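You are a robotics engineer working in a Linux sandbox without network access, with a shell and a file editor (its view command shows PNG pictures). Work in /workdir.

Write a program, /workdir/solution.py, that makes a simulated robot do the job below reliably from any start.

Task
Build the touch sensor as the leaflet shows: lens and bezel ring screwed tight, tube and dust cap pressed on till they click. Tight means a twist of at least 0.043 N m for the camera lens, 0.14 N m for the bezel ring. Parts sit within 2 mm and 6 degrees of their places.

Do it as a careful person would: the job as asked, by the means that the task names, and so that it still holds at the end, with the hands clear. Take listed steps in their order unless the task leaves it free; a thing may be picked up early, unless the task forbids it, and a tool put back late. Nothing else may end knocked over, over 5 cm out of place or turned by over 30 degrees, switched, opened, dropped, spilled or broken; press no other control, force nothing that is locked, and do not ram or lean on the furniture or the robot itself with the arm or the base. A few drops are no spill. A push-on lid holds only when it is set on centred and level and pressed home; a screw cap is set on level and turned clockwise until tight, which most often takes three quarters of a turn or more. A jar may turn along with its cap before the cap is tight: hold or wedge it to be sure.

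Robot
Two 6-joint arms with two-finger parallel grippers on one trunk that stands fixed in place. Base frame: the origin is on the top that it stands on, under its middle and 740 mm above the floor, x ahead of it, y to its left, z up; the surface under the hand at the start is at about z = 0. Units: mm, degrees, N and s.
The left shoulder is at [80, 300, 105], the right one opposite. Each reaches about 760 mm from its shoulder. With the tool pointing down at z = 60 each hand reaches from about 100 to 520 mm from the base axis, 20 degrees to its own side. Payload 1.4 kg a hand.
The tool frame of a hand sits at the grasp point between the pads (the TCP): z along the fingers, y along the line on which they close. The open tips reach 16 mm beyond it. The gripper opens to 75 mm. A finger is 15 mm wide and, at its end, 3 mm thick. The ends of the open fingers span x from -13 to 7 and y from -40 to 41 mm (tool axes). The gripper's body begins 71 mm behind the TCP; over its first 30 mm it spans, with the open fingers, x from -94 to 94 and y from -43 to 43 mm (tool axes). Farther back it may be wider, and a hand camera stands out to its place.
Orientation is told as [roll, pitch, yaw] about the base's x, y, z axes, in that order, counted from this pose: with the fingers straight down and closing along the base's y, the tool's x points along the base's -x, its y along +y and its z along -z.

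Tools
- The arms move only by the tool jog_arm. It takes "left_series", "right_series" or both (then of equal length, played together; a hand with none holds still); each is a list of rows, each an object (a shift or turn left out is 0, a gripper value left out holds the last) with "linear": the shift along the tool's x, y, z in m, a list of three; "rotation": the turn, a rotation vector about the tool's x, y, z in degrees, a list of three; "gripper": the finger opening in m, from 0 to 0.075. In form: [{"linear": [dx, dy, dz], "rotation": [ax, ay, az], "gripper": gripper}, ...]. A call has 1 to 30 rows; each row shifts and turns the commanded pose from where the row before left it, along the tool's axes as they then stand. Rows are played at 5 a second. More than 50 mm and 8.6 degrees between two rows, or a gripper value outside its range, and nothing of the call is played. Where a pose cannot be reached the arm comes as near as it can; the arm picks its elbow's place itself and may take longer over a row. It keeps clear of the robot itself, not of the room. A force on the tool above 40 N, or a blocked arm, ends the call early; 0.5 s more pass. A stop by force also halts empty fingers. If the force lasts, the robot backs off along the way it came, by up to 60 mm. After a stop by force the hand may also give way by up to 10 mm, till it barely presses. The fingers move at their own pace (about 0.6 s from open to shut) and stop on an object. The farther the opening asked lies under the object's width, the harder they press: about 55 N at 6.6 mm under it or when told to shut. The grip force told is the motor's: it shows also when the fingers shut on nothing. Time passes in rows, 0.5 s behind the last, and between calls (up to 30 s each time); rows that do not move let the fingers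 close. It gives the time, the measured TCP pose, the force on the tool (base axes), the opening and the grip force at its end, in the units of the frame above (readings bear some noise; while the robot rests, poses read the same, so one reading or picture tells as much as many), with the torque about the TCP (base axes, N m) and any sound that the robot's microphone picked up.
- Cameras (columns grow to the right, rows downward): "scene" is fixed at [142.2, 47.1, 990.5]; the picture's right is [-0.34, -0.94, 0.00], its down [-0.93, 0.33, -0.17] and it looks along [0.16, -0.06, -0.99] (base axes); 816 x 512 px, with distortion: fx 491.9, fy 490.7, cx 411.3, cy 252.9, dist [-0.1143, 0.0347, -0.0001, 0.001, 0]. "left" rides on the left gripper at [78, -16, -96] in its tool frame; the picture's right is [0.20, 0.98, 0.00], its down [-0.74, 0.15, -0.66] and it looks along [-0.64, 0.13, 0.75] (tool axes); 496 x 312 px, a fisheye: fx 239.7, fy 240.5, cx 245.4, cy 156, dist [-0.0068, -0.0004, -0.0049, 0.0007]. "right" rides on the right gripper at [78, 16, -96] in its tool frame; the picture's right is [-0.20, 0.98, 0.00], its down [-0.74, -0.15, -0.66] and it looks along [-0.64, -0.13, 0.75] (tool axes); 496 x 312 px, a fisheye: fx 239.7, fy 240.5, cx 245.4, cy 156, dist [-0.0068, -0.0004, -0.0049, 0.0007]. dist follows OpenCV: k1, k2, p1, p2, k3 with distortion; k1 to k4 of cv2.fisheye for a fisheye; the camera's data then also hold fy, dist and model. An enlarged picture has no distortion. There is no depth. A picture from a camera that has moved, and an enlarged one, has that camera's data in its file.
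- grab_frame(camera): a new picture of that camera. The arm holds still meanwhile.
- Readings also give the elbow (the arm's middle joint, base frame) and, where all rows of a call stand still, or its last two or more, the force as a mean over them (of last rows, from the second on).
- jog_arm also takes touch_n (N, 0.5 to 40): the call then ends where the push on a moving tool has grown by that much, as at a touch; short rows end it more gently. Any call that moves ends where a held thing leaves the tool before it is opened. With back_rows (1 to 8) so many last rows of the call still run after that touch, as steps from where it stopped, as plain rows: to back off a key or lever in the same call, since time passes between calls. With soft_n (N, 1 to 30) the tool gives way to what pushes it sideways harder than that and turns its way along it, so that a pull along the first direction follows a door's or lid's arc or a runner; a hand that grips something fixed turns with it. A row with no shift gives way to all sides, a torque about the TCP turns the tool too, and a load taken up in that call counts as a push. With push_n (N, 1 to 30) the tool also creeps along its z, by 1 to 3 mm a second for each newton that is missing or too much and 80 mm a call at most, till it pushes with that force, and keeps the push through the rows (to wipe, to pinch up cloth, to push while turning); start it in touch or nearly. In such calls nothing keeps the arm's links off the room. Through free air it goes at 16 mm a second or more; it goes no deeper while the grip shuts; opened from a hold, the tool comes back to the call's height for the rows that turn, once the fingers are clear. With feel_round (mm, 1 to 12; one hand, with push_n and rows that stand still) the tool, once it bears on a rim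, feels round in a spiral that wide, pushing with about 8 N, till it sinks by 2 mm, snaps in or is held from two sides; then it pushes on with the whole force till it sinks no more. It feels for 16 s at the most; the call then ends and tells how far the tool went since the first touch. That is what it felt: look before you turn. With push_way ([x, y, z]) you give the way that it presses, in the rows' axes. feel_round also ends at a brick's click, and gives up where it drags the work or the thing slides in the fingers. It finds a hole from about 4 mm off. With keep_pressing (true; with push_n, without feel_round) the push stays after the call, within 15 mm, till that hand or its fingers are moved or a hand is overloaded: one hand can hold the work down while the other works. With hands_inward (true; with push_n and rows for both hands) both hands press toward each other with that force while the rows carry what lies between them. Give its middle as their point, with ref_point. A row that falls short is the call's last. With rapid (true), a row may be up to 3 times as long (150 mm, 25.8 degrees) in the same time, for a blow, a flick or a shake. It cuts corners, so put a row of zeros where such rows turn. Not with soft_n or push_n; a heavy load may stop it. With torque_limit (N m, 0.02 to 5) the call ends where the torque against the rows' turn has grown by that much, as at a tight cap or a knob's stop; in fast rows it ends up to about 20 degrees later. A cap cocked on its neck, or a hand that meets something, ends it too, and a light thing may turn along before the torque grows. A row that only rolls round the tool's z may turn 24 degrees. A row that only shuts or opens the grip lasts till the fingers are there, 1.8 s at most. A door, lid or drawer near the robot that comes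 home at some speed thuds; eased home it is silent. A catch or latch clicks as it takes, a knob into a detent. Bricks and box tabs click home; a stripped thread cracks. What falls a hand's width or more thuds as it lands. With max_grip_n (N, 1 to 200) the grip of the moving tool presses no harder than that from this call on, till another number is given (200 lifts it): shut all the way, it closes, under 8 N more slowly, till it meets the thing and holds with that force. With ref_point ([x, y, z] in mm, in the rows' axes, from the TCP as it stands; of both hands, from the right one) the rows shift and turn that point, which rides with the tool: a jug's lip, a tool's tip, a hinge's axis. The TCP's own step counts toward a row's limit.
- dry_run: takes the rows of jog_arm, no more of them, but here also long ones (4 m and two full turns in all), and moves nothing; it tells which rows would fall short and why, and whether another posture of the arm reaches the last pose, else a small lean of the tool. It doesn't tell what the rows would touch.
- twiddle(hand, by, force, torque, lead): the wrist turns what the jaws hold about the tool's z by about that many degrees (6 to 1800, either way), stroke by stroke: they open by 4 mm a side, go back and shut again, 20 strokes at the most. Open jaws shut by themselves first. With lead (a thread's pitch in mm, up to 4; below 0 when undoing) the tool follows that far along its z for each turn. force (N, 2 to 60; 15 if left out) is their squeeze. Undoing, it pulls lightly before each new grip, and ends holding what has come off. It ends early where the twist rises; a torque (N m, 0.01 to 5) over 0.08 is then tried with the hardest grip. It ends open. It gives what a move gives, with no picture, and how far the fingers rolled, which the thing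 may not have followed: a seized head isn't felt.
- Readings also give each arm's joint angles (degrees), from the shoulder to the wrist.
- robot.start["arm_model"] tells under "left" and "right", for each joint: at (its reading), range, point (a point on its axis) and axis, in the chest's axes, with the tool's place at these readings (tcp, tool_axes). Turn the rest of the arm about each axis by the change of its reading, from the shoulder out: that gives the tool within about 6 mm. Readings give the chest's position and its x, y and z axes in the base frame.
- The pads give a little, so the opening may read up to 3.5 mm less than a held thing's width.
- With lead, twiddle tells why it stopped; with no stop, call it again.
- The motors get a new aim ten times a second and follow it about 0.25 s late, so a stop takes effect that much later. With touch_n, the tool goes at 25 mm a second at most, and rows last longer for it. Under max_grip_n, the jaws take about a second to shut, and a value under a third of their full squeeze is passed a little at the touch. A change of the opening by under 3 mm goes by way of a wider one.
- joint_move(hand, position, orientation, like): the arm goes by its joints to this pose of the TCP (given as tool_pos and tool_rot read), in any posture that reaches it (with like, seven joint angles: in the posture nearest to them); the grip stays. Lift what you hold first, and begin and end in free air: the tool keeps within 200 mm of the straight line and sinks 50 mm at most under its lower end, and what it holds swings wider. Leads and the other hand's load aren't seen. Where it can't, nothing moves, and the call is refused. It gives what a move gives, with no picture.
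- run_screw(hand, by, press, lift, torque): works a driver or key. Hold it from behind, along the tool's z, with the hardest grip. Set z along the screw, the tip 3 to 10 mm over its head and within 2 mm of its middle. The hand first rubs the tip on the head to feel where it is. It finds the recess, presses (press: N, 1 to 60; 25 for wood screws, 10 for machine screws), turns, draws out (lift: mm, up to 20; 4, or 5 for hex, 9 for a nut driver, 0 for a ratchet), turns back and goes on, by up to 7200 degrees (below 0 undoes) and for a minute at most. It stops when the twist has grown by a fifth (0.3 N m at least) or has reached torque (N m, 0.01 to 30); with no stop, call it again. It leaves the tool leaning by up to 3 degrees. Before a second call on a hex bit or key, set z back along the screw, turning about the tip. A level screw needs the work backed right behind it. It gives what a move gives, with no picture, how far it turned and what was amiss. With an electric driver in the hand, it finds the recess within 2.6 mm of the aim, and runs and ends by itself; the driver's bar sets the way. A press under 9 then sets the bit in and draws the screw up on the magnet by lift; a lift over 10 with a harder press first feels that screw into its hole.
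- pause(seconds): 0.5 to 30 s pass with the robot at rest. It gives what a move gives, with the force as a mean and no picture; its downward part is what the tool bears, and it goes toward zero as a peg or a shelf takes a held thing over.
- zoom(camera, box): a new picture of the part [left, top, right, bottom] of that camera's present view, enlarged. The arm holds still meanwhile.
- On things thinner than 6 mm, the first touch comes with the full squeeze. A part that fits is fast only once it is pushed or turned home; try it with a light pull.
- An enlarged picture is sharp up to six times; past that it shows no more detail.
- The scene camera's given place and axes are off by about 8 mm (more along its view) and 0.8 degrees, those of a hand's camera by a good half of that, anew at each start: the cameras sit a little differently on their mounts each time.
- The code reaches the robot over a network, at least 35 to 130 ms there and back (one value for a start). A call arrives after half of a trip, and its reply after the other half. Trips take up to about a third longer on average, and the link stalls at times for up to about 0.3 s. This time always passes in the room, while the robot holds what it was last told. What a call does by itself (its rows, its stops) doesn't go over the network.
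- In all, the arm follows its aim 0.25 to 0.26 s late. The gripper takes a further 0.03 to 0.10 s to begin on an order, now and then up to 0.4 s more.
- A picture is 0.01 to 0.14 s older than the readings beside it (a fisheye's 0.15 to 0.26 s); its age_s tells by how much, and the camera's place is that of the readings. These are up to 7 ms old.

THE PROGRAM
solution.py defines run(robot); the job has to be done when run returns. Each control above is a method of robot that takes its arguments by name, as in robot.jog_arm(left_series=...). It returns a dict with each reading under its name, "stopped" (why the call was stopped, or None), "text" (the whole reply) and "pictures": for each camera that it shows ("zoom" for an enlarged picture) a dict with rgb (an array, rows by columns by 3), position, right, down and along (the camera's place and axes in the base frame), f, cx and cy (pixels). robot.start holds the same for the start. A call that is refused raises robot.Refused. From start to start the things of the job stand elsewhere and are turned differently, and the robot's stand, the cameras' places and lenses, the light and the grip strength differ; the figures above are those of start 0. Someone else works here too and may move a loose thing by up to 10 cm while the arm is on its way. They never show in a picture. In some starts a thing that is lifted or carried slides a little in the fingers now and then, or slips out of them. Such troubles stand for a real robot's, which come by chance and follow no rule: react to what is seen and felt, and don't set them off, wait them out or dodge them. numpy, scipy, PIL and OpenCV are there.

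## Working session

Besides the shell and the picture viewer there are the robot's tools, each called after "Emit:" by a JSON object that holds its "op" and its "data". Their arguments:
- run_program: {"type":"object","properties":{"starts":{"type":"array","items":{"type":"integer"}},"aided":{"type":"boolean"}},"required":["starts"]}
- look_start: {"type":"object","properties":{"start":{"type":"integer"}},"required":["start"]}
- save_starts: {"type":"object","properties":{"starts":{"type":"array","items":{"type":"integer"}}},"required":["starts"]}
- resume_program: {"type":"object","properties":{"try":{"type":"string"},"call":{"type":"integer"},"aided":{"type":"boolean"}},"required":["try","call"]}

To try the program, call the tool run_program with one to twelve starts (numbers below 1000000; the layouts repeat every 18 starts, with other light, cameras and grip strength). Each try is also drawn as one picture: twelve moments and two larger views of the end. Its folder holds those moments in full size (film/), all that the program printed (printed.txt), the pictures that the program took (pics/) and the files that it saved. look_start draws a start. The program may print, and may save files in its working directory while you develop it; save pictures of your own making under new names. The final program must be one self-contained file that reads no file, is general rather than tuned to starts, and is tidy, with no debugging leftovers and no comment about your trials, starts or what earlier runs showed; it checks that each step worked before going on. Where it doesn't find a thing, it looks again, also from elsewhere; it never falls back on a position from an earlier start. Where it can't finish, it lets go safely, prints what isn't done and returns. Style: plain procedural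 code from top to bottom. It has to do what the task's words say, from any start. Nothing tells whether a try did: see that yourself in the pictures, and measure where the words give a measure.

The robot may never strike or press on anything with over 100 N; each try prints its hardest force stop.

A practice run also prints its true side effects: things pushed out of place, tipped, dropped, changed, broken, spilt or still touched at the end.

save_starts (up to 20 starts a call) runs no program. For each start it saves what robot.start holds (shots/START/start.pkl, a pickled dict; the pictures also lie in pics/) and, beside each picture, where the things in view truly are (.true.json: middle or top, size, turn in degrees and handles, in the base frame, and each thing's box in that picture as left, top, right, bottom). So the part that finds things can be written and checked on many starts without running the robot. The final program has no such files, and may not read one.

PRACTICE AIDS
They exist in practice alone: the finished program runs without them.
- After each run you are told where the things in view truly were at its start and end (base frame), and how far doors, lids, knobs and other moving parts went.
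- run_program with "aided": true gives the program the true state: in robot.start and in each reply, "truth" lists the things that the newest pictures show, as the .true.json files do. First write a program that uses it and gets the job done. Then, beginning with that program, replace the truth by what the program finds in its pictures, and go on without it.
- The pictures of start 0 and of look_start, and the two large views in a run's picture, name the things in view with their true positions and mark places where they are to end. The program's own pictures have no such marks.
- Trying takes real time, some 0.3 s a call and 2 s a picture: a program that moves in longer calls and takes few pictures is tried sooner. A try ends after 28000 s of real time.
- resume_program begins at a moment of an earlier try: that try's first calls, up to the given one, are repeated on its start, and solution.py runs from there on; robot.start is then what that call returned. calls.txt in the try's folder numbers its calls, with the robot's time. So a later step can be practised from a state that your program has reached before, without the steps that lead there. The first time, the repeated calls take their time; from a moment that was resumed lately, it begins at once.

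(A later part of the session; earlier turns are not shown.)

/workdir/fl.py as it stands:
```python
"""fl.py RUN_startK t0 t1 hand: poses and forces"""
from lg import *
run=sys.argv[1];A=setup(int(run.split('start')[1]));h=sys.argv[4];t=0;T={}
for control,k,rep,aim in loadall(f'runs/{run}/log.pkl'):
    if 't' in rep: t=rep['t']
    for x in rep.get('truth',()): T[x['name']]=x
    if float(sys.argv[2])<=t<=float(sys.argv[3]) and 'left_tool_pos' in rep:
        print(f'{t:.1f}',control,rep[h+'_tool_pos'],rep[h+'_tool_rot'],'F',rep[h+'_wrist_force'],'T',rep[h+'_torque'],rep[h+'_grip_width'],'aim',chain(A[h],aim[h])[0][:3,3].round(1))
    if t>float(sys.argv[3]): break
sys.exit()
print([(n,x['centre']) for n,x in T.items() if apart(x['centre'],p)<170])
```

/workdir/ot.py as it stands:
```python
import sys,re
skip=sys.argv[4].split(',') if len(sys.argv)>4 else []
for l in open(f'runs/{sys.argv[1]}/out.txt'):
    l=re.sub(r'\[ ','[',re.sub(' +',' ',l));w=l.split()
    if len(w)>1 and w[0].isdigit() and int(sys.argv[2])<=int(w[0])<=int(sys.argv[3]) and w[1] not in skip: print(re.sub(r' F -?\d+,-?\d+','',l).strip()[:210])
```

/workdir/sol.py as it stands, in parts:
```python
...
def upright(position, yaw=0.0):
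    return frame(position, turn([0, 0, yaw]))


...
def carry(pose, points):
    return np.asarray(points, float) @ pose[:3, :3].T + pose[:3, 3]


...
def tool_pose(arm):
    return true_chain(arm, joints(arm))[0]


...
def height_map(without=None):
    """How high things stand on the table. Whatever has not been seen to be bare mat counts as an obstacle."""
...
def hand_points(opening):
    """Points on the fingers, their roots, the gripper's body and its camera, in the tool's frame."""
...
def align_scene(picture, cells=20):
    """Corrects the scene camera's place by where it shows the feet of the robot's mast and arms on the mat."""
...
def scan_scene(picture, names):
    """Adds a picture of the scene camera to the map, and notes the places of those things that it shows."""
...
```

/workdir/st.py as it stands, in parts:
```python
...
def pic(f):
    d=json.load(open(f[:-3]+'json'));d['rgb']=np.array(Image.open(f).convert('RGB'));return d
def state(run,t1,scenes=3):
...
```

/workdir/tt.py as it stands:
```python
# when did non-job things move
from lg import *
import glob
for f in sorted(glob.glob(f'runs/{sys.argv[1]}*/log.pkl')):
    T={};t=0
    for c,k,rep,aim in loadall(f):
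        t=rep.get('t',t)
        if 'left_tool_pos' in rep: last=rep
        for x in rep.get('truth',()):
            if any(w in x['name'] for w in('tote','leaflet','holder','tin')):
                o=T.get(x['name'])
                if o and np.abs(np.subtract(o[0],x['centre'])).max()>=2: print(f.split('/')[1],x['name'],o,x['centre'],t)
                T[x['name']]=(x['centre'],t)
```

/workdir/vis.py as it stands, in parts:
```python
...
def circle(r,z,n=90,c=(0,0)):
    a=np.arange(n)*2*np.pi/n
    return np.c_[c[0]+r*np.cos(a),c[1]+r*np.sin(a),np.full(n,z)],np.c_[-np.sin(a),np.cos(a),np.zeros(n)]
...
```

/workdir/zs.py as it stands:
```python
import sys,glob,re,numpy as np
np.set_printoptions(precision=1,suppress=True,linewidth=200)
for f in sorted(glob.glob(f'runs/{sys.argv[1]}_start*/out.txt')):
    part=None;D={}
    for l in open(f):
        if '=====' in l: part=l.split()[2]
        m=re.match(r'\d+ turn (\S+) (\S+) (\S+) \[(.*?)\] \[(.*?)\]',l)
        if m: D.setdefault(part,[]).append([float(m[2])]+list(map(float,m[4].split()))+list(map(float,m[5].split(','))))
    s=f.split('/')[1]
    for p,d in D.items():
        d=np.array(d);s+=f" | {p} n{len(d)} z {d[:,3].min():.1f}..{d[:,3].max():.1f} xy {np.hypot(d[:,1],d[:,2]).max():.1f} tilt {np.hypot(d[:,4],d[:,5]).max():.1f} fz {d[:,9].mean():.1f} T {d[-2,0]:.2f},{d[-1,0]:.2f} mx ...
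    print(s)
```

```bash
cd /workdir; cp -r src old/src_028; python zs.py 028; python tt.py 028; python sm.py 028 | cut -c1-420 | grep -v '^ *$' | grep -v "is built\|END"; grep -h "leant" runs/028*/out.txt | cut -c1-150 | head -20
```

```text
028_start2005 | lens n57 z -0.5..2.2 xy 4.9 tilt 3.2 fz 1.5 T 0.17,0.25 mx 0.08 | bezel n57 z -1.0..1.5 xy 2.1 tilt 2.4 fz 5.3 T 0.34,0.46 mx 0.10
028_start2018 | lens n57 z -0.3..3.3 xy 4.3 tilt 2.5 fz 0.3 T 0.21,0.17 mx 0.07 | bezel n59 z -3.4..-0.3 xy 4.9 tilt 1.7 fz 4.5 T 0.56,0.54 mx 0.28
028_start2022 | lens n57 z -0.7..2.3 xy 3.0 tilt 1.8 fz 0.7 T 0.13,0.14 mx 0.08 | bezel n56 z -1.4..1.1 xy 2.9 tilt 1.7 fz 4.2 T 0.28,0.25 mx 0.09
028_start2023 | lens n57 z -0.7..3.2 xy 3.1 tilt 3.0 fz 0.9 T 0.15,0.21 mx 0.09 | bezel n57 z -1.1..1.7 xy 3.1 tilt 3.2 fz 3.8 T 0.27,0.30 mx 0.10
028_start2024 | lens n57 z -0.3..2.4 xy 3.7 tilt 2.8 fz 1.7 T 0.21,0.17 mx 0.07 | bezel n57 z -0.9..1.3 xy 2.3 tilt 1.7 fz 4.5 T 0.52,0.53 mx 0.09
028_start2025 | lens n57 z -1.6..2.1 xy 4.0 tilt 2.7 fz 0.8 T 0.13,0.16 mx 0.07 | bezel n57 z -3.1..0.1 xy 3.3 tilt 1.6 fz 4.4 T 0.33,0.44 mx 0.08
028_start2026 | lens n57 z -0.1..3.4 xy 3.1 tilt 1.4 fz 1.6 T 0.16,0.23 mx 0.07 | bezel n57 z -1.6..2.3 xy 2.5 tilt 2.6 fz 4.2 T 0.24,0.33 mx 0.09
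028_start2027 | lens n57 z 0.2..1.7 xy 4.5 tilt 2.6 fz 0.6 T 0.19,0.16 mx 0.06 | bezel n57 z -2.1..0.7 xy 2.6 tilt 0.9 fz 4.8 T 0.30,0.46 mx 0.08
028_start2028 | lens n58 z 0.0..2.5 xy 5.1 tilt 1.9 fz 1.2 T 0.22,0.26 mx 0.07 | bezel n57 z -0.5..1.7 xy 2.3 tilt 1.8 fz 4.2 T 0.25,0.32 mx 0.09
028_start2032 | lens n57 z -3.4..2.9 xy 4.0 tilt 2.0 fz 1.0 T 0.21,0.25 mx 0.08 | bezel n57 z -3.4..-1.0 xy 3.1 tilt 1.9 fz 5.1 T 0.25,0.28 mx 0.08
028_start2033 | lens n57 z -1.2..0.5 xy 3.9 tilt 4.7 fz 0.9 T 0.23,0.16 mx 0.06 | bezel n56 z -2.8..-0.3 xy 1.8 tilt 1.9 fz 4.9 T 0.45,0.51 mx 0.09
028_start2041 | lens n57 z -0.7..2.8 xy 3.5 tilt 1.6 fz 1.1 T 0.17,0.26 mx 0.09 | bezel n57 z -1.7..1.6 xy 2.7 tilt 1.0 fz 4.9 T 0.26,0.38 mx 0.09
028_start2005 leaflet ([-201.0, 137.0, 133.0], 856.5) [-209.0, 132.0, 133.0] 943.3
028_start2005 leaflet ([-209.0, 132.0, 133.0], 943.3) [-211.0, 131.0, 133.0] 947.1
028_start2005 | board@72 relay g3p1s13 [-0.5 0.68] | lens@198 g2p1s3 [-0.9 0.58] turn57:0.08/0.25 | tube@431 relay g3p2s11 | ring@559 relay g2p1s8 [-0.5 0.63] | disc@648 g2p1s5 [0.5 0.57] | dome@690 g2p1s2 [-0.7 0.69] | bezel@732 
   *760 bezel: the bezel has slipped out | -43,198 z1 y-22 t0 F 228,92 y178
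   *796 bezel: the bezel is not where it was | -43,198 z0 y-22 t0 F 228,92 y178
    g3p1s10 [-0.6 0.57] turn57:0.17/0.46 | cap@1194 g2p4s4 
028_start2018 | board@96 <moved board@116> 
   *116 board: the board is no longer where it was seen | 334,305 z0 y53 t0 F 279,-73 y133
    relay g2p2s1 [-0.3 0.69] | lens@215 relay g2p1s5 [-0.3 0.58] turn57:0.10/0.17 | tube@501 g3p2s6 | ring@548 relay g2p2s4 [-0.3 0.66] | disc@648 g2p1s3 [-0.6 0.58] | dome@694 g2p2s5 [0. 0.67] | bezel@738 g3p1s12 [-0.4 0.59] turn59:0.28/0.54 | cap@975 g2p4s3 
028_start2022 | board@24 g2p1s5 [-0.5 0.68] | lens@75 g2p1s8 [-0.2 0.56] turn57:0.08/0.14 | tube@306 g3p2s4 | ring@353 g2p1s5 [-0.3 0.65] | disc@395 g2p1s3 [-0.2 0.57] | dome@434 g2p1s7 [0.1 0.70] | bezel@495 relay g3p1s8 [-0.7 0.57] turn56:0.09/0.25 | cap@784 g2p4s3 
028_start2023 | board@25 g5p4s34 [0.7 0.58] | lens@120 g2p4s9 [-0.5 0.57] turn57:0.09/0.21 | tube@387 
   *439 tube: a move fell short | 8,-99 z0 y69 t0 F 228,92 y178
    relay 
   *477 tube: a move fell short | 19,-123 z28 y109 t12 F 228,92 y178
    relay g4p2s13 | ring@584 relay g2p1s6 [-0.7 0.60] | disc@675 g2p1s4 [-0.7 0.52] | dome@715 g2p1s10 [-1.6 0.70] | bezel@765 g3p1s4 [-0.2 0.57] turn57:0.10/0.30 | cap@1046 g2p5s3 
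028_start2024 | board@25 <moved dome@37> g2p2s10 [-0.6 0.67] | lens@86 g2p1s5 [-0.6 0.59] turn57:0.10/0.17 | tube@341 g3p2s9 | ring@400 g2p1s3 [-0.9 0.59] | disc@440 g2p1s3 [0.4 0.58] | dome@491 g2p1s2 [0.1 0.70] | bezel@542 g3p1s6 [-0.3 0.57] turn57:0.21/0.53 | cap@796 g2p4s4 
028_start2025 | board@24 relay g2p1s10 [-0.3 0.67] | lens@140 g2p1s4 [-0.3 0.58] turn57:0.07/0.16 | tube@365 g4p2s13 | ring@442 g2p2s3 [-0.7 0.61] | disc@492 g2p1s3 [0.2 0.53] | dome@541 g2p2s8 [-0.1 0.67] | bezel@586 g3p1s12 [-0.4 0.58] turn57:0.21/0.44 | cap@824 g2p4s8 
028_start2026 | board@24 g2p2s11 [-0. 0.68] | lens@88 g2p1s7 [-0.4 0.55] turn57:0.08/0.23 | tube@327 g3p2s3 | ring@373 g2p1s5 [-0.4 0.59] | disc@423 g2p1s5 [-0.3 0.54] | dome@463 g2p1s4 [-0. 0.67] | bezel@503 g3p1s4 [-0.1 0.58] turn57:0.16/0.33 | cap@741 g2p4s5 
028_start2027 | board@26 g2p1s11 [-0.2 0.66] | lens@123 g2p3s3 [-0.1 0.59] turn57:0.06/0.16 | tube@368 g4p2s23 | ring@439 g2p3s5 [-0.1 0.65] | disc@485 g2p1s7 [0.3 0.60] | dome@532 g2p2s5 [-1. 0.66] | bezel@583 relay g3p1s8 [-0.1 0.62] turn57:0.21/0.46 | cap@897 relay g2p4s8 
028_start2028 | board@23 relay g2p1s10 [-0.1 0.68] | lens@120 g2p1s2 [-0.5 0.56] turn58:0.09/0.26 | tube@345 g3p2s4 | ring@392 g2p1s4 [-0.6 0.52] | disc@430 g2p3s3 [-0.4 0.57] | dome@483 g2p1s11 [-1.1 0.69] | bezel@531 g3p1s7 [-0.1 0.56] turn57:0.10/0.32 | cap@777 g2p4s3 
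028_start2032 | board@23 
   *69 joint_move it found no way there; nothing moved | 131,354 z0 y26 t0 F 268,55 y12
   *71 board: a move fell short | 131,354 z0 y26 t0 F 268,55 y12
   *73 jog_arm ["stopped in row 1 (left hand): the arm was blocked (arm near the robot's body); the commanded pose is now the measured on
   *125 joint_move it found no way there; nothing moved | 131,354 z0 y26 t0 F 268,55 y12
   *125 board: a move fell short | 131,354 z0 y26 t0 F 268,55 y12
    relay g2p3s10 [0.2 0.65] | lens@250 g2p1s6 [-0.7 0.57] turn57:0.08/0.25 | tube@479 g4p2s11 | ring@534 g2p2s9 [-0.5 0.65] | disc@583 g2p1s3 [-0.3 0.60] | dome@623 g2p1s5 [-0.5 0.68] | bezel@662 g3p1s10 [-0.2 0.59] turn57:0.08/0.28 | cap@901 g2p4s7 
028_start2033 | board@74 <moved board@105> 
   *105 board: the board is no longer where it was seen | 169,-205 z0 y87 t0 F 236,-153 y-80
   *111 joint_move it found no way there; nothing moved | 169,-205 z0 y87 t0 F 236,-153 y-80
    relay g2p1s9 [-0.2 0.70] | lens@203 g2p1s4 [-0.3 0.57] turn57:0.06/0.16 | tube@439 g3p2s4 | ring@502 relay g2p1s5 [-0.3 0.67] | disc@596 g2p1s2 [-0.5 0.58] | dome@633 g2p1s1 [-0.2 0.64] | bezel@677 g3p1s2 [-0.3 0.59] turn56:0.18/0.51 | cap@915 g2p4s6 
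028_start2041 | board@23 <moved board@36> 
   *36 board: the board is no longer where it was seen | 162,-283 z0 y-157 t0 F 228,92 y178
    relay g2p1s9 [-0.8 0.66] | lens@155 g2p1s5 [-0.5 0.53] turn57:0.09/0.26 | tube@378 relay g3p2s6 | ring@495 relay g2p1s9 [-0.5 0.57] | disc@586 g2p1s6 [-0.6 0.51] | dome@625 g2p1s8 [-1.1 0.66] | bezel@667 g3p1s4 [-0.3 0.55] turn57:0.14/0.38 | cap@920 g2p4s4 
```

```bash
cd /workdir; python ot.py 028_start2018 330 500 scene,candidate,mark,held,recognise | grep -v "dry_run" | cut -c1-130| awk 'NR%1==0' | sed -n 12,60p; python ot.py 028_start2018 940 975 scene,candidate,mark,held,recognise | cut -c1-140
```

```text
362 settled 1 [-0.4 -0.5 -0.5 0.3 0.1 0. ] | rel 0.0,0.0 z34 y-98 t0 y133
366 turn 84.98 0.02 18.70 [1. -0.6 0.3 -0.6 -0.2 -0.3] [-1.6, -2.6, 0.6] | rel -0.7,-0.7 z33 y-117 t2 y133
368 turn 64.80 -0.01 18.70 [0.9 -0.9 0.2 -1. 0.1 -0.3] [-1.0, -2.1, 0.5] | rel -0.7,-0.7 z33 y-137 t2 y133
369 turn 45.29 0.05 18.70 [0.5 -1.2 0.3 -1. 0.7 -0.3] [-2.2, -1.7, -0.5] | rel -0.7,-0.7 z33 y-157 t2 y133
370 turn 25.83 0.05 18.50 [0.5 -1.6 0.4 -0.7 1.4 -0.4] [-2.0, -2.5, 0.6] | rel -0.7,-0.7 z33 y-177 t3 y133
372 turn 5.68 0.06 18.50 [-0. -1.9 0.5 -0.3 1.7 -0.3] [-1.3, -2.0, 0.0] | rel -0.7,-0.7 z33 y163 t3 y133
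373 turn -13.83 0.07 18.50 [0.4 -1.6 0.6 0.2 1.9 -0.3] [2.5, 1.5, 2.1] | rel -1.4,-0.0 z33 y144 t3 y133
374 turn -33.35 0.02 18.50 [0.4 -1.7 0.5 0.7 2. -0.3] [2.0, 1.5, 1.1] | rel -1.4,-0.0 z33 y124 t3 y133
376 turn -52.71 0.04 18.50 [0.2 -1.4 0.6 1.2 2.1 -0.3] [1.7, 1.2, 0.5] | rel -1.4,-0.0 z33 y105 t3 y133
377 turn -72.27 0.02 18.50 [-0.3 -1.3 0.3 1.7 1.5 -0.2] [1.2, 1.1, 0.1] | rel -0.7,0.7 z33 y86 t3 y133
379 turn -91.63 0.02 18.50 [-0.2 -1.5 -0.1 2.2 0.8 -0.3] [1.9, 2.3, 0.7] | rel -0.7,0.7 z33 y66 t3 y133
393 settled 3 [-0.4 0.6 -0.2 0.5 -0.2 0. ] | rel 0.0,0.0 z33 y66 t0 y133
397 turn 85.97 0.05 18.60 [0.9 -1.5 -0.1 -0.9 0.7 -0.4] [-1.4, -2.0, 0.4] | rel 0.0,0.0 z33 y46 t0 y133
398 turn 66.52 -0.02 18.60 [0.5 -1.4 -0. -1.1 1.3 -0.3] [-1.6, -0.6, 0.3] | rel 0.0,0.0 z33 y27 t1 y133
400 turn 47.02 0.04 18.60 [0.4 -1.6 0. -0.7 1.8 -0.3] [-1.1, -0.8, 0.4] | rel -0.7,-0.7 z33 y8 t1 y133
401 turn 27.47 0.02 18.60 [0.5 -2. 0.2 -0.2 2.3 -0.4] [-1.8, -2.3, 0.1] | rel -0.7,-0.7 z33 y-12 t1 y133
403 turn 7.86 0.04 18.60 [0.8 -1.8 -0.1 0.6 2.3 -0.4] [-2.6, -1.9, -0.1] | rel -0.7,-0.7 z33 y-32 t2 y133
404 turn -11.64 0.02 18.60 [1.1 -1.8 0.4 1.2 2.2 -0.4] [2.0, 1.9, 0.7] | rel -0.7,-0.7 z33 y-51 t2 y133
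406 turn -31.20 0.03 18.60 [1. -1.8 0.3 1.7 1.9 -0.4] [2.1, 0.4, 1.0] | rel -0.7,-0.7 z33 y-71 t2 y133
407 turn -51.41 0.04 18.60 [0.5 -1.4 0.4 2. 1.5 -0.3] [1.7, 0.2, 0.9] | rel -0.7,-0.7 z33 y-91 t2 y133
408 turn -70.81 0.02 18.60 [0.4 -1.3 0.2 1.9 0.9 -0.3] [1.4, 0.7, 0.5] | rel 0.0,0.0 z33 y-110 t2 y133
410 turn -90.36 0.02 18.60 [0.6 -1.4 -0.3 1.8 0.3 -0.3] [1.7, 1.7, 0.2] | rel 0.0,0.0 z32 y-130 t2 y133
424 settled 2 [0.7 -0.6 -1.1 0.3 -0.3 0.1] | rel 0.0,0.0 z32 y-130 t0 y133
428 turn 85.47 0.02 18.20 [-0.9 -0.1 0.9 -0.8 0.9 -0. ] [-0.1, -2.1, -0.5] | rel 0.0,0.0 z33 y-150 t0 y133
429 turn 65.94 0.03 18.20 [-0.8 0.1 1.3 -0.7 1.1 0. ] [-1.3, -0.9, 0.0] | rel 0.0,0.0 z33 y-169 t0 y133
430 turn 46.38 0.04 18.20 [-0.3 0.3 1.3 -0.5 1.4 -0. ] [-1.5, -3.0, 0.0] | rel 0.0,0.0 z33 y171 t1 y133
432 turn 26.94 0.02 18.20 [0.1 0.2 1.7 -0.1 1.7 -0.1] [-1.0, -2.5, -0.5] | rel 0.0,0.0 z33 y152 t1 y133
433 turn 7.41 0.02 18.20 [0.9 0.3 1.5 0.4 1.7 -0.2] [-0.8, -1.6, -0.5] | rel 0.0,0.0 z33 y132 t1 y133
434 turn -12.12 0.03 18.20 [1.3 -0. 1.7 0.7 1.5 -0.2] [1.6, 2.2, -0.3] | rel -0.7,-0.7 z33 y113 t1 y133
436 turn -31.67 0.05 18.20 [1.5 -0.3 1.2 0.9 1.4 -0.3] [2.2, 0.4, 0.8] | rel 0.0,0.0 z32 y93 t1 y133
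437 turn -51.12 0.01 18.20 [1.6 -0.7 1. 1.1 1.1 -0.4] [2.0, 0.4, 0.2] | rel 0.0,0.0 z32 y73 t1 y133
439 turn -70.73 0.03 18.20 [1.7 -1.1 0.8 1. 0.9 -0.5] [2.2, 1.8, -0.7] | rel -0.7,-0.7 z32 y54 t1 y133
440 turn -90.23 0.01 18.20 [1.4 -1.3 0.7 0.9 0.6 -0.4] [0.9, 1.9, 0.5] | rel 0.0,0.0 z32 y34 t1 y133
453 settled 1 [-0. -0. -1.6 0.5 -0.1 0.3] | rel 0.0,0.0 z32 y33 t0 y133
457 turn 85.32 0.04 18.30 [0.3 -0.7 2.4 -1.1 0.7 -0.2] [0.0, -1.5, 0.5] | rel 0.0,0.0 z33 y14 t1 y133
458 turn 65.72 0.01 18.30 [0.2 -0.9 2.5 -1.2 1.1 -0.2] [-1.3, -2.2, 0.5] | rel 0.0,0.0 z33 y-5 t1 y133
460 turn 46.06 0.03 18.30 [0.2 -1.2 2.7 -1. 1.7 -0.3] [-1.5, -2.3, 0.1] | rel 0.0,0.0 z33 y-25 t1 y133
461 turn 26.60 0.00 18.30 [0.5 -1.4 3.3 -0.4 2.1 -0.3] [-1.4, -2.2, -0.5] | rel -0.7,-0.7 z34 y-44 t1 y133
463 turn 6.96 0.01 18.30 [0.6 -1.1 3. 0.3 2.1 -0.3] [-1.6, -2.2, 0.7] | rel -0.7,-0.7 z33 y-64 t1 y133
464 turn -12.73 0.01 18.30 [0.9 -1.1 1.8 0.7 2. -0.3] [1.5, 1.2, 1.3] | rel -0.7,-0.7 z32 y-84 t1 y133
466 turn -32.90 0.02 18.30 [0.7 -0.8 1.7 0.9 1.9 -0.3] [1.8, -0.4, 0.4] | rel -0.7,-0.7 z32 y-104 t1 y133
467 turn -52.45 0.05 18.30 [0.7 -1.2 1.5 1.2 1.4 -0.3] [2.1, 1.1, 0.1] | rel -0.7,-0.7 z32 y-123 t1 y133
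468 turn -71.85 0.06 18.30 [0.8 -0.9 1.3 1.2 1.2 -0.3] [1.8, 0.6, 0.2] | rel 0.0,0.0 z32 y-143 t1 y133
470 turn -91.66 0.00 18.30 [0.8 -0.7 1.7 1.2 0.8 -0.3] [1.7, 1.3, -0.5] | rel 0.0,0.0 z32 y-163 t1 y133
486 settled 4 [1.1 0.6 -1.2 0.8 -0.4 -0. ] | rel 0.0,0.0 z31 y-163 t0 y133
490 turn 85.49 0.05 18.60 [-2.1 -1.2 2.2 -1.4 1.3 0.1] [-0.4, -0.6, -1.5] | rel 0.7,0.7 z32 y178 t3 y133
491 turn 66.09 0.02 18.60 [-1.4 -1.2 2.7 -1. 1.8 -0. ] [-1.5, -1.3, -1.5] | rel 0.7,0.7 z33 y159 t3 y133
492 turn 46.57 0.06 18.60 [-1.1 -0.9 3.2 -0.3 2.2 -0. ] [-1.2, -1.3, -1.9] | rel 0.7,0.7 z33 y139 t3 y133
494 turn 26.88 0.03 18.60 [-0.6 0.3 3.2 0.5 2.1 0.1] [-2.7, -1.6, -0.2] | rel 0.7,-0.7 z33 y120 t3 y133
940 turn -9.73 0.07 56.00 [-0.5 -0.9 -2.1 0. 1.1 -0.1] [1.4, 2.0, 5.9] | rel 0.0,0.0 z53 y164 t0 y133
941 turn -28.94 0.04 56.00 [-0.5 -0.9 -2.3 0.3 1.1 -0.1] [1.3, 1.0, 4.9] | rel 0.0,0.0 z53 y145 t0 y133
942 turn -48.06 0.05 56.00 [-0.5 -0.7 -2.5 0.6 0.7 -0.1] [1.1, 2.1, 5.6] | rel 0.0,0.0 z53 y125 t0 y133
944 turn -67.27 0.06 56.00 [-0.5 -0.6 -2.9 0.7 0.3 -0. ] [1.2, 1.6, 4.7] | rel 0.0,0.0 z53 y106 t0 y133
945 turn -86.43 0.06 56.00 [-0.2 -0.6 -3.2 0.8 -0.1 -0.1] [1.1, 2.0, 4.5] | rel 0.0,0.0 z53 y87 t0 y133
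958 settled 0 [-1.3 0.2 -0.8 -0. 0.1 -0.2] | rel 0.0,0.0 z53 y86 t0 y133
961 turn 86.38 0.04 56.80 [0.6 -1.5 -0.3 -0.6 0.3 -0.3] [-0.9, -1.5, 3.8] | rel 0.0,0.0 z53 y67 t0 y133
962 turn 67.05 0.08 56.80 [0.2 -1.6 -0.7 -0.9 0.8 -0.3] [-0.9, -2.3, 3.9] | rel 0.0,0.0 z53 y48 t0 y133
964 turn 47.82 0.08 56.80 [-0.2 -1.8 -1. -0.8 1.1 -0.2] [-2.6, -1.8, 3.0] | rel 0.0,0.0 z53 y29 t0 y133
965 turn 28.59 0.09 56.80 [-0.5 -2. -1.1 -0.6 1.4 -0.2] [-1.9, -1.8, 3.4] | rel 0.0,0.0 z53 y10 t0 y133
966 turn 10.02 0.09 56.80 [-0.9 -1.9 -1.4 -0.2 1.6 -0.1] [-3.2, -0.5, 3.1] | rel 0.0,0.0 z53 y-9 t0 y133
968 turn -7.60 0.28 56.80 [-1.1 -2. -1.4 0.4 1.7 -0.1] [-0.1, 2.3, 5.6] | rel 0.0,0.0 z53 y-25 t0 y133
969 turn -13.69 0.13 56.00 [0.5 -0.3 -2.2 0.5 1.2 -0.1] [1.5, 1.6, 4.2] | rel 0.0,0.0 z53 y-25 t0 y133
970 turn -29.33 0.56 56.20 [3.9 -0.4 -3.2 1.1 0.3 -0.6] [2.2, 2.1, 6.8] | rel 0.0,0.0 z53 y-36 t0 y122
971 turn -32.77 0.54 56.20 [4.8 -0.7 -3.4 1. -0. -0.8] [2.0, 2.9, 6.9] | rel 0.0,0.0 z53 y-40 t0 y119
975 ===== cap | 231,-431 z0 y1 t0 y118
975 foot spot [283.9 -73.9] 0 [284. -72.] 3.01 140.00 | 231,-431 z0 y1 t0 y118
975 grasp cap right cost 13.59 twist 15.00 lean 0 margin 7 0 rows 20 | 231,-431 z0 y1 t0 y118
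```

```bash
cd /workdir; python ot.py 028_start2005 732 975 candidate,mark,lying | grep -v "dry_run" | cut -c1-190 | head -70
```

```text
732 recognise foot 12 [-1.5 0.4 0.3 0.9 0.5 0. ] 0.65 #101 | rel 1.0,1.0 z72 y1 t0 y178
732 inspect dome [-0.3 0.3 -0.7] 0.71 0.69 #102 | rel 1.0,1.0 z72 y1 t0 y178
732 ===== bezel | -39,198 z0 y-19 t0 y178
732 foot spot [230.6 94.9] 0 [220. 76.] 3.16 83.91 | -39,198 z0 y-19 t0 y178
732 grasp bezel left cost 28.34 twist -60.00 lean 0 margin 7 0 rows 51 | -39,198 z0 y-19 t0 y178
750 recognise bezel 14 [-4.5 -5. 3.1 -0.4 0.8 0. ] 0.56 #103 | -39,198 z0 y-19 t0 y178
753 recognise bezel 8 [-0.1 -0.7 -0.2 -0.1 0. -0. ] 0.58 #104 | -39,198 z0 y-19 t0 y178
755 recognise bezel 5 [-0.4 0.5 -0. 0. 0.1 -0. ] 0.58 #105 | -39,198 z0 y-19 t0 y178
757 settled 1 [0.7 -0.3 -0.3 -0.2 0.1 0.1] | -39,198 z0 y-19 t0 y178
758 closed bezel 55.80 | -39,198 z0 y-19 t0 y178
760 PRINT bezel: the bezel has slipped out | -43,198 z1 y-22 t0 y178
784 scene bezel [-220. -680.] 0.00 | -43,198 z0 y-22 t0 y178
784 scene bezel [-220. -680.] 0.00 | -43,198 z0 y-22 t0 y178
784 scene bezel [-220. -680.] 0.00 | -43,198 z0 y-22 t0 y178
784 scene bezel [-220. -680.] 0.00 | -43,198 z0 y-22 t0 y178
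784 scene fallen bezel [array([188. , 10. , 16.5]), array([-58. , 232. , 16.1]), array([-54. , 278. , 15.2])] | -43,198 z0 y-22 t0 y178
784 foot spot [230.6 94.9] 0 [284. 68.] 3.41 83.91 | -43,198 z0 y-22 t0 y178
786 grasp bezel left cost 2.28 twist 0.00 lean 0 margin 7 0 rows 29 | -43,198 z0 y-22 t0 y178
796 PRINT bezel: the bezel is not where it was | -43,198 z0 y-22 t0 y178
810 scene bezel [-220. -680.] 0.00 | -43,198 z0 y-22 t0 y178
810 scene bezel [-220. -680.] 0.00 | -43,198 z0 y-22 t0 y178
810 scene bezel [-220. -680.] 0.00 | -43,198 z0 y-22 t0 y178
810 scene bezel [-220. -680.] 0.00 | -43,198 z0 y-22 t0 y178
810 scene fallen bezel [] | -43,198 z0 y-22 t0 y178
820 scene bezel [-46. 256.] 0.11 | -43,198 z0 y-22 t0 y178
820 recognise bezel 12 [-7.5 -1. 7.8 -0. -0. 0. ] 0.22 #107 | -43,198 z0 y-22 t0 y178
820 scene bezel [-32. 220.] 0.09 | -43,198 z0 y-22 t0 y178
820 scene bezel [-72. 220.] 0.06 | -43,198 z0 y-22 t0 y178
820 scene bezel [-46. 184.] 0.03 | -43,198 z0 y-22 t0 y178
916 foot spot [230.6 94.9] 0 [220. 76.] 3.16 83.91 | -43,198 z0 y-22 t0 y178
923 grasp bezel left cost 34.42 twist -60.00 lean -12 margin 7 0 rows 74 | -43,198 z0 y-22 t0 y178
948 grasp bezel left cost 28.34 twist -60.00 lean 0 margin 7 0 rows 3 | -43,198 z0 y-22 t0 y178
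958 recognise bezel 8 [-0.7 0.8 -0.2 0.1 0. -0. ] 0.57 #115 | -43,198 z0 y-22 t0 y178
960 recognise bezel 5 [-0.3 0. 0.1 -0. -0. 0. ] 0.60 #116 | -43,198 z0 y-22 t0 y178
962 settled 1 [-0.2 0.5 -0.1 -0. 0.3 0.2] | -43,198 z0 y-22 t0 y178
964 closed bezel 55.40 | -43,197 z0 y-22 t0 y178
965 held bezel [0.1 -0.5 0.4 -0.2 -0. 0. ] 0.62 #117 | -44,196 z20 y-22 t0 y178
```

```bash
cd /workdir; python fl.py 028_start2005 905 962 left | cut -c1-150; python - <<'EOF'
from st import *
import sol
ims=[]
for t in (750,943.4):
    A,T=state('028_start2005',t,0)
    fs=sorted(glob.glob('runs/028_start2005/pics/*_scene.png'))
    align_scene(pic(fs[0]))
    for f in fs[:3]: scan_scene(pic(f),[])
    a=A['left'];tool=tool_pose(a);print(tool,T['leaflet'])
    P=carry(tool,hand_points(75));print(P[P[:,0]<-95].round())
    H=height_map();im=cv2.cvtColor(np.uint8(H*2),8)
    for p in P: cv2.circle(im,(int((p[1]+680)/4),int((p[0]+220)/4)),0,(0,0,255),-1)
    L=T['leaflet'];C=carry(upright((*L['centre'][:2],0),L['yaw']),[(a_*210,b_*96,0) for a_,b_ in((1,1),(1,-1),(-1,-1),(-1,1))])
    cv2.polylines(im,[np.int32([((p[1]+680)/4,(p[0]+220)/4) for p in C])],1,(0,255,0))
    ims.append(im[:150,100:])
cv2.imwrite('pics/m.png',cv2.resize(np.hstack(ims),None,fx=3,fy=3,interpolation=0))
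EOF
```

```text
911.6 jog_arm [139.2, 522.0, 136.1] [0.9, 1.4, 70.0] F [-0.7, 0.1, -1.1] T [0.03, -0.02, 0.03] 75.0 aim [137.8 522.7 141.3]
915.2 jog_arm [139.2, 522.2, 136.3] [0.9, 1.3, 70.0] F [-0.5, -0.1, -1.1] T [0.02, 0.01, 0.02] 75.0 aim [137.8 522.7 141.3]
916.0 joint_move [139.1, 522.2, 136.3] [0.9, 1.3, 70.0] F [0.3, 0.7, -0.6] T [0.03, -0.04, 0.03] 75.0 aim [137.8 522.7 141.3]
918.8 joint_move [139.1, 522.3, 136.5] [0.9, 1.3, 70.0] F [0.5, -0.3, -0.5] T [0.03, -0.02, -0.01] 75.0 aim [137.8 522.7 141.3]
922.7 jog_arm [139.2, 522.6, 136.8] [0.9, 1.2, 70.0] F [0.4, 0.4, -0.5] T [0.0, -0.02, 0.0] 75.0 aim [137.8 522.7 141.3]
930.1 joint_move [139.6, 523.0, 137.0] [0.8, 1.1, 70.0] F [0.4, 0.5, 0.3] T [0.04, -0.04, 0.0] 75.0 aim [137.8 522.7 141.3]
936.7 jog_arm [198.5, 436.6, 121.0] [-0.8, 0.2, -50.9] F [0.7, 0.6, 0.4] T [0.07, 0.01, 0.03] 75.0 aim [139.4 522.6 136.7]
943.3 jog_arm [-64.7, 152.7, 121.8] [-1.8, 9.6, 161.3] F [2.2, 0.6, 0.7] T [-0.05, 0.21, -0.07] 75.0 aim [197.2 431.4 120. ]
947.1 jog_arm [-21.2, 203.4, 122.8] [0.9, 11.6, 176.1] F [-1.9, -1.6, 1.0] T [-0.02, -0.01, -0.03] 75.0 aim [-67.7 149.4 122.3]
947.9 joint_move [-21.3, 203.1, 122.7] [0.9, 11.6, 176.1] F [0.4, 0.1, -0.2] T [-0.01, 0.06, 0.01] 75.0 aim [-17.9 207.9 121.8]
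952.7 joint_move [-21.2, 203.0, 122.6] [0.9, 11.6, 176.2] F [0.9, -0.4, -0.7] T [-0.01, -0.03, 0.0] 75.0 aim [-21.1 203.2 122.7]
954.3 jog_arm [-28.5, 199.0, 122.7] [-0.3, 1.1, 168.3] F [-1.4, 0.2, 1.3] T [-0.02, -0.04, 0.04] 75.0 aim [-21.2 202.9 122.6]
955.1 joint_move [-28.5, 199.0, 122.8] [-0.2, 1.2, 168.3] F [0.1, 0.2, 0.2] T [-0.02, 0.01, 0.02] 75.0 aim [-27.9 199.9 119.4]
958.2 jog_arm [-30.5, 198.6, 66.8] [-0.8, 1.7, 168.7] F [0.2, 0.3, 1.0] T [0.02, -0.02, -0.04] 75.0 aim [-28.4 198.7 122.6]
960.5 jog_arm [-30.8, 198.8, 35.1] [-0.7, 1.7, 168.6] F [0.3, -0.3, 1.0] T [-0.01, 0.01, -0.02] 75.0 aim [-28.3 200.3  62.2]
961.5 jog_arm [-31.0, 198.6, 33.3] [-0.8, 1.8, 168.6] F [-0.6, -0.8, 1.8] T [0.0, -0.05, 0.01] 75.0 aim [-28.8 201.2  30.6]
[[  0.98  -0.2   -0.01 -26.33]
 [ -0.2   -0.98  -0.01 201.8 ]
 [ -0.01   0.01  -1.   115.8 ]
 [  0.     0.     0.     1.  ]] {'name': 'leaflet', 'centre': [-201.0, 137.0, 133.0], 'size': [420.0, 193.0, 265.0], 'yaw': 94.0, 'tilt': 0, 'foot_top_z': [0.0, 265.0]}
[[ -98.  156.  162.]
 [-107.  180.  169.]
 [-111.  159.  169.]
 [-125.  184.  169.]
 [-130.  163.  169.]
 [-110.  258.  168.]
 [-106.  279.  168.]
 [-134.  269.  247.]
 [-138.  247.  247.]
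 [-142.  227.  247.]
 [-147.  206.  247.]
 [-151.  185.  247.]
 [-115.  265.  216.]
 [-119.  243.  217.]
 [-123.  223.  217.]
 [-127.  202.  217.]
 [-132.  180.  217.]
 [-109.  263.  187.]
 [-113.  242.  188.]
 [-118.  221.  188.]
 [-122.  201.  188.]
 [-126.  179.  188.]
 [ -98.  196.  188.]
 [-103.  174.  188.]]
[[  0.94  -0.32   0.14 -69.37]
 [ -0.32  -0.95  -0.03 150.03]
 [  0.14  -0.01  -0.99 117.71]
 [  0.     0.     0.     1.  ]] {'name': 'leaflet', 'centre': [-209.0, 132.0, 133.0], 'size': [420.0, 193.0, 265.0], 'yaw': 94.0, 'tilt': 0, 'foot_top_z': [0.0, 265.0]}
[[ -96.  114.  109.]
 [-104.  122.  118.]
 [-107.  116.  118.]
 [ -98.  120.  131.]
 [-101.  111.  131.]
 [-116.  126.  128.]
 [-119.  117.  128.]
 [-105.  122.  144.]
 [-111.  108.  144.]
 [-130.  131.  140.]
 [-136.  116.  140.]
 [-106.  202.  141.]
 [-101.  217.  141.]
 [-114.  125.  158.]
 [-121.  104.  157.]
 [-145.  136.  153.]
 [-153.  115.  153.]
 [-121.  207.  154.]
 [-114.  228.  154.]
 [-159.  140.  158.]
 [-166.  120.  158.]
 [-135.  211.  159.]
 [-127.  232.  159.]
 [-177.  147.  155.]
 [-184.  126.  155.]
 [-152.  218.  156.]
 [-145.  238.  157.]
 [-186.  234.  230.]
 [-193.  213.  230.]
 [-200.  193.  229.]
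 [-207.  173.  229.]
 [-214.  152.  229.]
 [-163.  226.  203.]
 [-170.  205.  203.]
 [-177.  186.  203.]
 [-184.  166.  202.]
 [-191.  145.  202.]
 [-153.  223.  175.]
 [-160.  203.  175.]
 [-167.  183.  175.]
 [-174.  163.  174.]
 [-181.  142.  174.]
 [-131.  216.  179.]
 [-138.  195.  178.]
 [-145.  175.  178.]
 [-152.  155.  178.]
 [-159.  134.  177.]
 [-103.  206.  183.]
 [-110.  185.  183.]
 [-117.  165.  182.]
 [-123.  145.  182.]
 [-131.  125.  182.]]
```

View /workdir/pics/m.png

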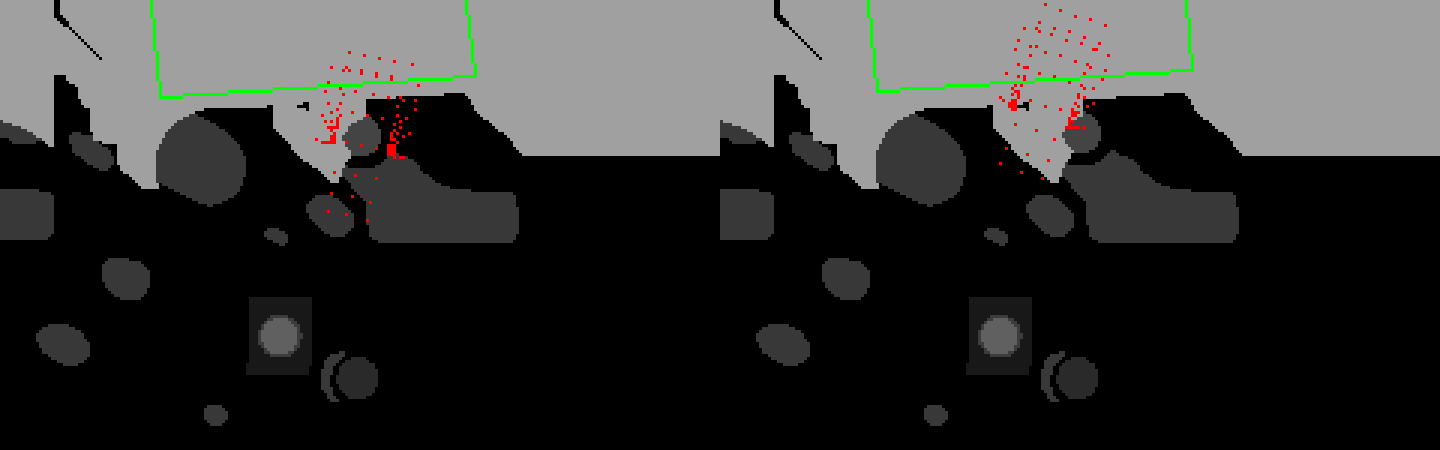

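```bash
cd /workdir; python ot.py 028_start2023 387 530 candidate,mark,lying | grep -v "dry_run" | cut -c1-210 | head -40;  python fl.py 028_start2023 430 480 right | cut -c1-150
```

```text
387 ===== tube | 8,-99 z0 y69 t0 y178
387 foot spot [230.8 92.3] 1 [208. 52.] 3.31 114.30 | 8,-99 z0 y69 t0 y178
396 grasp tube right cost 11.38 twist 105.00 lean 0 margin 7 0 rows 60 | 8,-99 z0 y69 t0 y178
416 recognise tube 14 [-14.5 11.2 12.7 0.6 2. 0.1] 0.30 #46 | 8,-99 z0 y69 t0 y178
416 recognise tube 14 [6.6 2.2 10.5 1.8 1.7 0.9] 0.52 #47 | 8,-99 z0 y69 t0 y178
416 grasp tube right cost 17.39 twist 15.04 lean 24 margin 7 0 rows 19 | 8,-99 z0 y69 t0 y178
423 NOTE jog_arm ["right hand out of reach, approached as far as the arm can: row 5 (row 5: the arm would meet the robot's body; short by 1.0 mm and 6.0 degrees)"] | 8,-99 z0 y69 t0 y178
425 recognise tube 14 [0. 0.4 -0.6 1.9 1.8 0.3] 0.53 #48 | 8,-99 z0 y69 t0 y178
425 grasp tube right cost 17.59 twist 0.05 lean 24 margin 7 0 rows 30 | 8,-99 z0 y69 t0 y178
438 NOTE jog_arm ["right hand out of reach, approached as far as the arm can: row 25 (row 25: the arm would meet the robot's body; short by 9.0 mm and 0.0 degrees)"] | 8,-99 z0 y69 t0 y178
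439 PRINT tube: a move fell short | 8,-99 z0 y69 t0 y178
442 foot spot [230.8 92.3] 1 [208. 52.] 3.31 114.30 | 8,-99 z0 y69 t0 y178
442 grasp tube right cost 17.58 twist 15.04 lean 24 margin 7 0 rows 5 | 8,-99 z0 y69 t0 y178
450 recognise tube 14 [3.8 1.5 4.4 0.9 1.4 -0. ] 0.38 #49 | 8,-99 z0 y69 t0 y178
453 recognise tube 8 [-0.7 1. -1.4 2.1 0.1 -0.1] 0.53 #50 | 8,-99 z0 y69 t0 y178
456 recognise tube 5 [0.2 -0.2 -0.9 0.2 0.2 0. ] 0.56 #51 | 8,-99 z0 y69 t0 y178
456 NOTE jog_arm ["right hand out of reach, approached as far as the arm can: row 1 (row 1: the arm would meet the robot's body; short by 4.0 mm and 1.0 degrees)"] | 8,-99 z0 y69 t0 y178
458 NOTE jog_arm ["right hand out of reach, approached as far as the arm can: row 1 (row 1: the arm would meet the robot's body; short by 7.0 mm and 1.0 degrees)"] | 8,-99 z0 y69 t0 y178
460 NOTE jog_arm ["right hand out of reach, approached as far as the arm can: row 1 (row 1: the arm would meet the robot's body; short by 10.0 mm and 2.0 degrees)"] | 8,-99 z0 y69 t0 y178
462 NOTE jog_arm ["right hand out of reach, approached as far as the arm can: row 1 (row 1: the arm would meet the robot's body; short by 9.0 mm and 2.0 degrees)"] | 8,-99 z0 y69 t0 y178
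463 NOTE jog_arm ["right hand out of reach, approached as far as the arm can: row 1 (row 1: the arm would meet the robot's body; short by 11.0 mm and 2.0 degrees)"] | 8,-99 z0 y69 t0 y178
465 NOTE jog_arm ["right hand out of reach, approached as far as the arm can: row 1 (row 1: the arm would meet the robot's body; short by 13.0 mm and 2.0 degrees)"] | 8,-99 z0 y69 t0 y178
466 settled 5 [-1.2 0.8 -2.4 0.7 -0. 0.5] | 8,-99 z0 y69 t0 y178
468 closed tube 48.00 | 8,-99 z0 y69 t0 y178
470 held tube [0.5 -0. -0.1 -0.2 -0.1 0. ] 0.54 #52 | 8,-100 z18 y69 t0 y178
470 set aside tube [124. -12.] 0.96 | 8,-100 z18 y69 t0 y178
476 NOTE jog_arm ["right hand out of reach, approached as far as the arm can: row 15 (row 15: the arm would meet the robot's body; short by 0.0 mm and 4.0 degrees)"] | 18,-123 z28 y108 t12 y178
477 PRINT tube: a move fell short | 19,-123 z28 y109 t12 y178
477 set aside tube [124. -12.] 1.00 | 19,-123 z28 y109 t12 y178
495 put down tube 9.61 tilt 0.00 twist -15.21 | 122,-29 z-1 y10 t6 y178
499 foot spot [230.8 92.3] 1 [208. 52.] 3.31 87.19 | 121,-31 z0 y10 t0 y178
510 grasp tube left cost 2.29 twist 0.00 lean 0 margin 7 0 rows 32 | 121,-31 z0 y10 t0 y178
432.7 joint_move [12.3, -99.8, 104.2] [0.2, -3.1, -160.5] F [0.2, -0.1, 0.0] T [0.01, 0.01, -0.01] 74.7 aim [ 12.3 -99.8 103.9]
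438.3 jog_arm [14.2, -151.2, 112.6] [-0.2, -22.8, 106.0] F [1.1, 1.2, 1.5] T [-0.01, -0.03, -0.02] 74.7 aim [ 12.3 -99.8 103.9]
439.1 joint_move [14.0, -150.1, 113.1] [-0.1, -23.2, 105.9] F [-0.7, 0.1, -0.1] T [0.01, 0.0, -0.03] 74.7 aim [  14.2 -151.2  112.4]
440.0 jog_arm [14.0, -150.1, 113.1] [-0.1, -23.2, 105.9] F [-0.1, 0.2, 0.6] T [0.0, -0.01, -0.04] 74.7 aim [  14.2 -151.2  112.4]
440.8 jog_arm [14.0, -150.1, 113.1] [-0.1, -23.1, 105.9] F [0.4, 0.4, -0.9] T [-0.01, -0.02, -0.03] 74.7 aim [  14.2 -151.2  112.4]
442.1 jog_arm [14.0, -150.1, 113.2] [-0.1, -23.2, 105.9] F [-0.3, 0.0, -0.3] T [0.06, -0.02, 0.0] 74.7 aim [  13.9 -149.7  114. ]
446.8 joint_move [14.0, -150.0, 113.2] [-0.1, -23.2, 105.9] F [1.0, -0.4, -0.2] T [0.02, -0.03, 0.02] 74.7 aim [  13.9 -149.7  114. ]
448.8 jog_arm [13.5, -118.4, 114.5] [0.4, -23.1, 121.1] F [-0.3, -1.7, -1.6] T [0.02, 0.02, -0.02] 74.7 aim [  14.  -150.1  113. ]
449.7 joint_move [13.3, -118.4, 114.5] [0.3, -23.1, 121.1] F [0.3, -0.2, -0.4] T [-0.01, 0.03, 0.01] 74.7 aim [  12.8 -115.6  119.3]
451.4 jog_arm [13.2, -118.5, 114.5] [0.3, -23.1, 121.2] F [-0.1, 0.4, 0.4] T [0.05, 0.03, 0.02] 70.8 aim [  13.5 -118.4  114.3]
453.0 jog_arm [8.4, -102.1, 85.9] [0.2, -23.7, 121.2] F [1.4, 0.0, 2.5] T [-0.02, 0.0, 0.04] 70.8 aim [  13.5 -118.4  114.3]
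455.5 jog_arm [0.6, -90.1, 54.0] [0.3, -23.7, 120.8] F [1.2, 0.3, 0.8] T [-0.03, -0.03, 0.03] 70.8 aim [   7.5 -103.2   81.1]
456.5 jog_arm [0.6, -90.2, 53.9] [0.3, -23.7, 120.8] F [0.8, 0.4, 0.9] T [-0.04, -0.03, 0.05] 70.8 aim [  0.2 -91.3  47.2]
457.3 joint_move [0.8, -90.1, 53.7] [0.4, -23.7, 120.7] F [0.5, 0.2, -0.3] T [-0.02, 0.0, -0.03] 70.8 aim [  0.6 -90.2  53.7]
458.1 jog_arm [0.4, -90.1, 53.1] [0.5, -23.4, 120.8] F [0.5, -1.2, 0.5] T [-0.02, -0.03, -0.03] 70.8 aim [  0.6 -90.2  53.7]
459.0 joint_move [0.6, -90.1, 52.8] [0.5, -23.4, 120.7] F [-0.8, -1.2, 0.2] T [0.03, 0.02, 0.01] 70.8 aim [  0.4 -90.1  52.9]
459.9 jog_arm [0.8, -90.1, 52.8] [0.5, -23.4, 120.6] F [0.7, 0.0, -0.1] T [0.02, 0.0, -0.01] 70.8 aim [  0.4 -90.1  52.9]
460.7 joint_move [0.9, -90.1, 52.8] [0.5, -23.4, 120.6] F [0.0, -0.2, -0.9] T [-0.02, 0.02, 0.01] 70.8 aim [  0.8 -90.1  52.6]
461.5 jog_arm [0.6, -90.2, 52.8] [0.5, -23.4, 120.7] F [-0.2, -0.1, 1.0] T [-0.01, 0.0, 0.03] 70.8 aim [  0.8 -90.1  52.6]
462.3 joint_move [0.7, -90.2, 52.8] [0.5, -23.4, 120.6] F [-0.8, -0.3, 0.0] T [0.03, -0.02, 0.03] 70.8 aim [  0.6 -90.2  52.6]
463.1 jog_arm [0.5, -90.3, 52.7] [0.5, -23.4, 120.7] F [-0.2, 0.7, 0.2] T [-0.01, -0.01, -0.02] 70.8 aim [  0.6 -90.2  52.6]
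464.0 joint_move [0.7, -90.2, 52.7] [0.5, -23.3, 120.7] F [0.3, 0.0, -0.2] T [-0.04, -0.01, 0.01] 70.8 aim [  0.5 -90.3  52.5]
464.8 jog_arm [0.5, -90.3, 52.7] [0.5, -23.3, 120.7] F [-0.5, 0.3, 0.2] T [-0.01, 0.0, 0.0] 70.8 aim [  0.5 -90.3  52.5]
465.6 joint_move [0.7, -90.3, 52.7] [0.5, -23.3, 120.7] F [0.2, -0.8, 0.4] T [-0.04, 0.0, 0.01] 70.8 aim [  0.5 -90.3  52.5]
466.4 jog_arm [1.2, -90.4, 52.5] [0.5, -23.3, 120.5] F [-1.0, 0.0, -0.3] T [0.05, -0.01, -0.06] 70.8 aim [  0.5 -90.3  52.5]
468.1 jog_arm [1.1, -90.5, 52.5] [0.5, -23.3, 120.6] F [0.7, -0.4, 0.2] T [0.04, -0.02, -0.01] 48.0 aim [  0.5 -89.4  53.8]
469.6 jog_arm [2.3, -91.6, 70.6] [0.5, -23.3, 120.5] F [0.0, -0.2, -1.6] T [0.04, -0.02, 0.01] 48.0 aim [  0.5 -89.4  53.8]
472.2 joint_move [2.1, -91.8, 70.7] [0.5, -23.2, 120.5] F [0.1, 0.9, -1.4] T [-0.02, 0.03, -0.02] 48.0 aim [  0.5 -87.8  80.4]
475.9 jog_arm [9.1, -110.7, 85.5] [0.7, -11.0, 161.0] F [0.7, -1.2, -1.5] T [0.01, 0.03, -0.02] 48.0 aim [  2.3 -91.6  70.4]
476.7 joint_move [9.4, -111.2, 85.4] [0.8, -10.9, 161.4] F [0.6, -0.4, -0.6] T [0.01, 0.01, 0.03] 48.0 aim [   9.1 -110.7   85.2]
```

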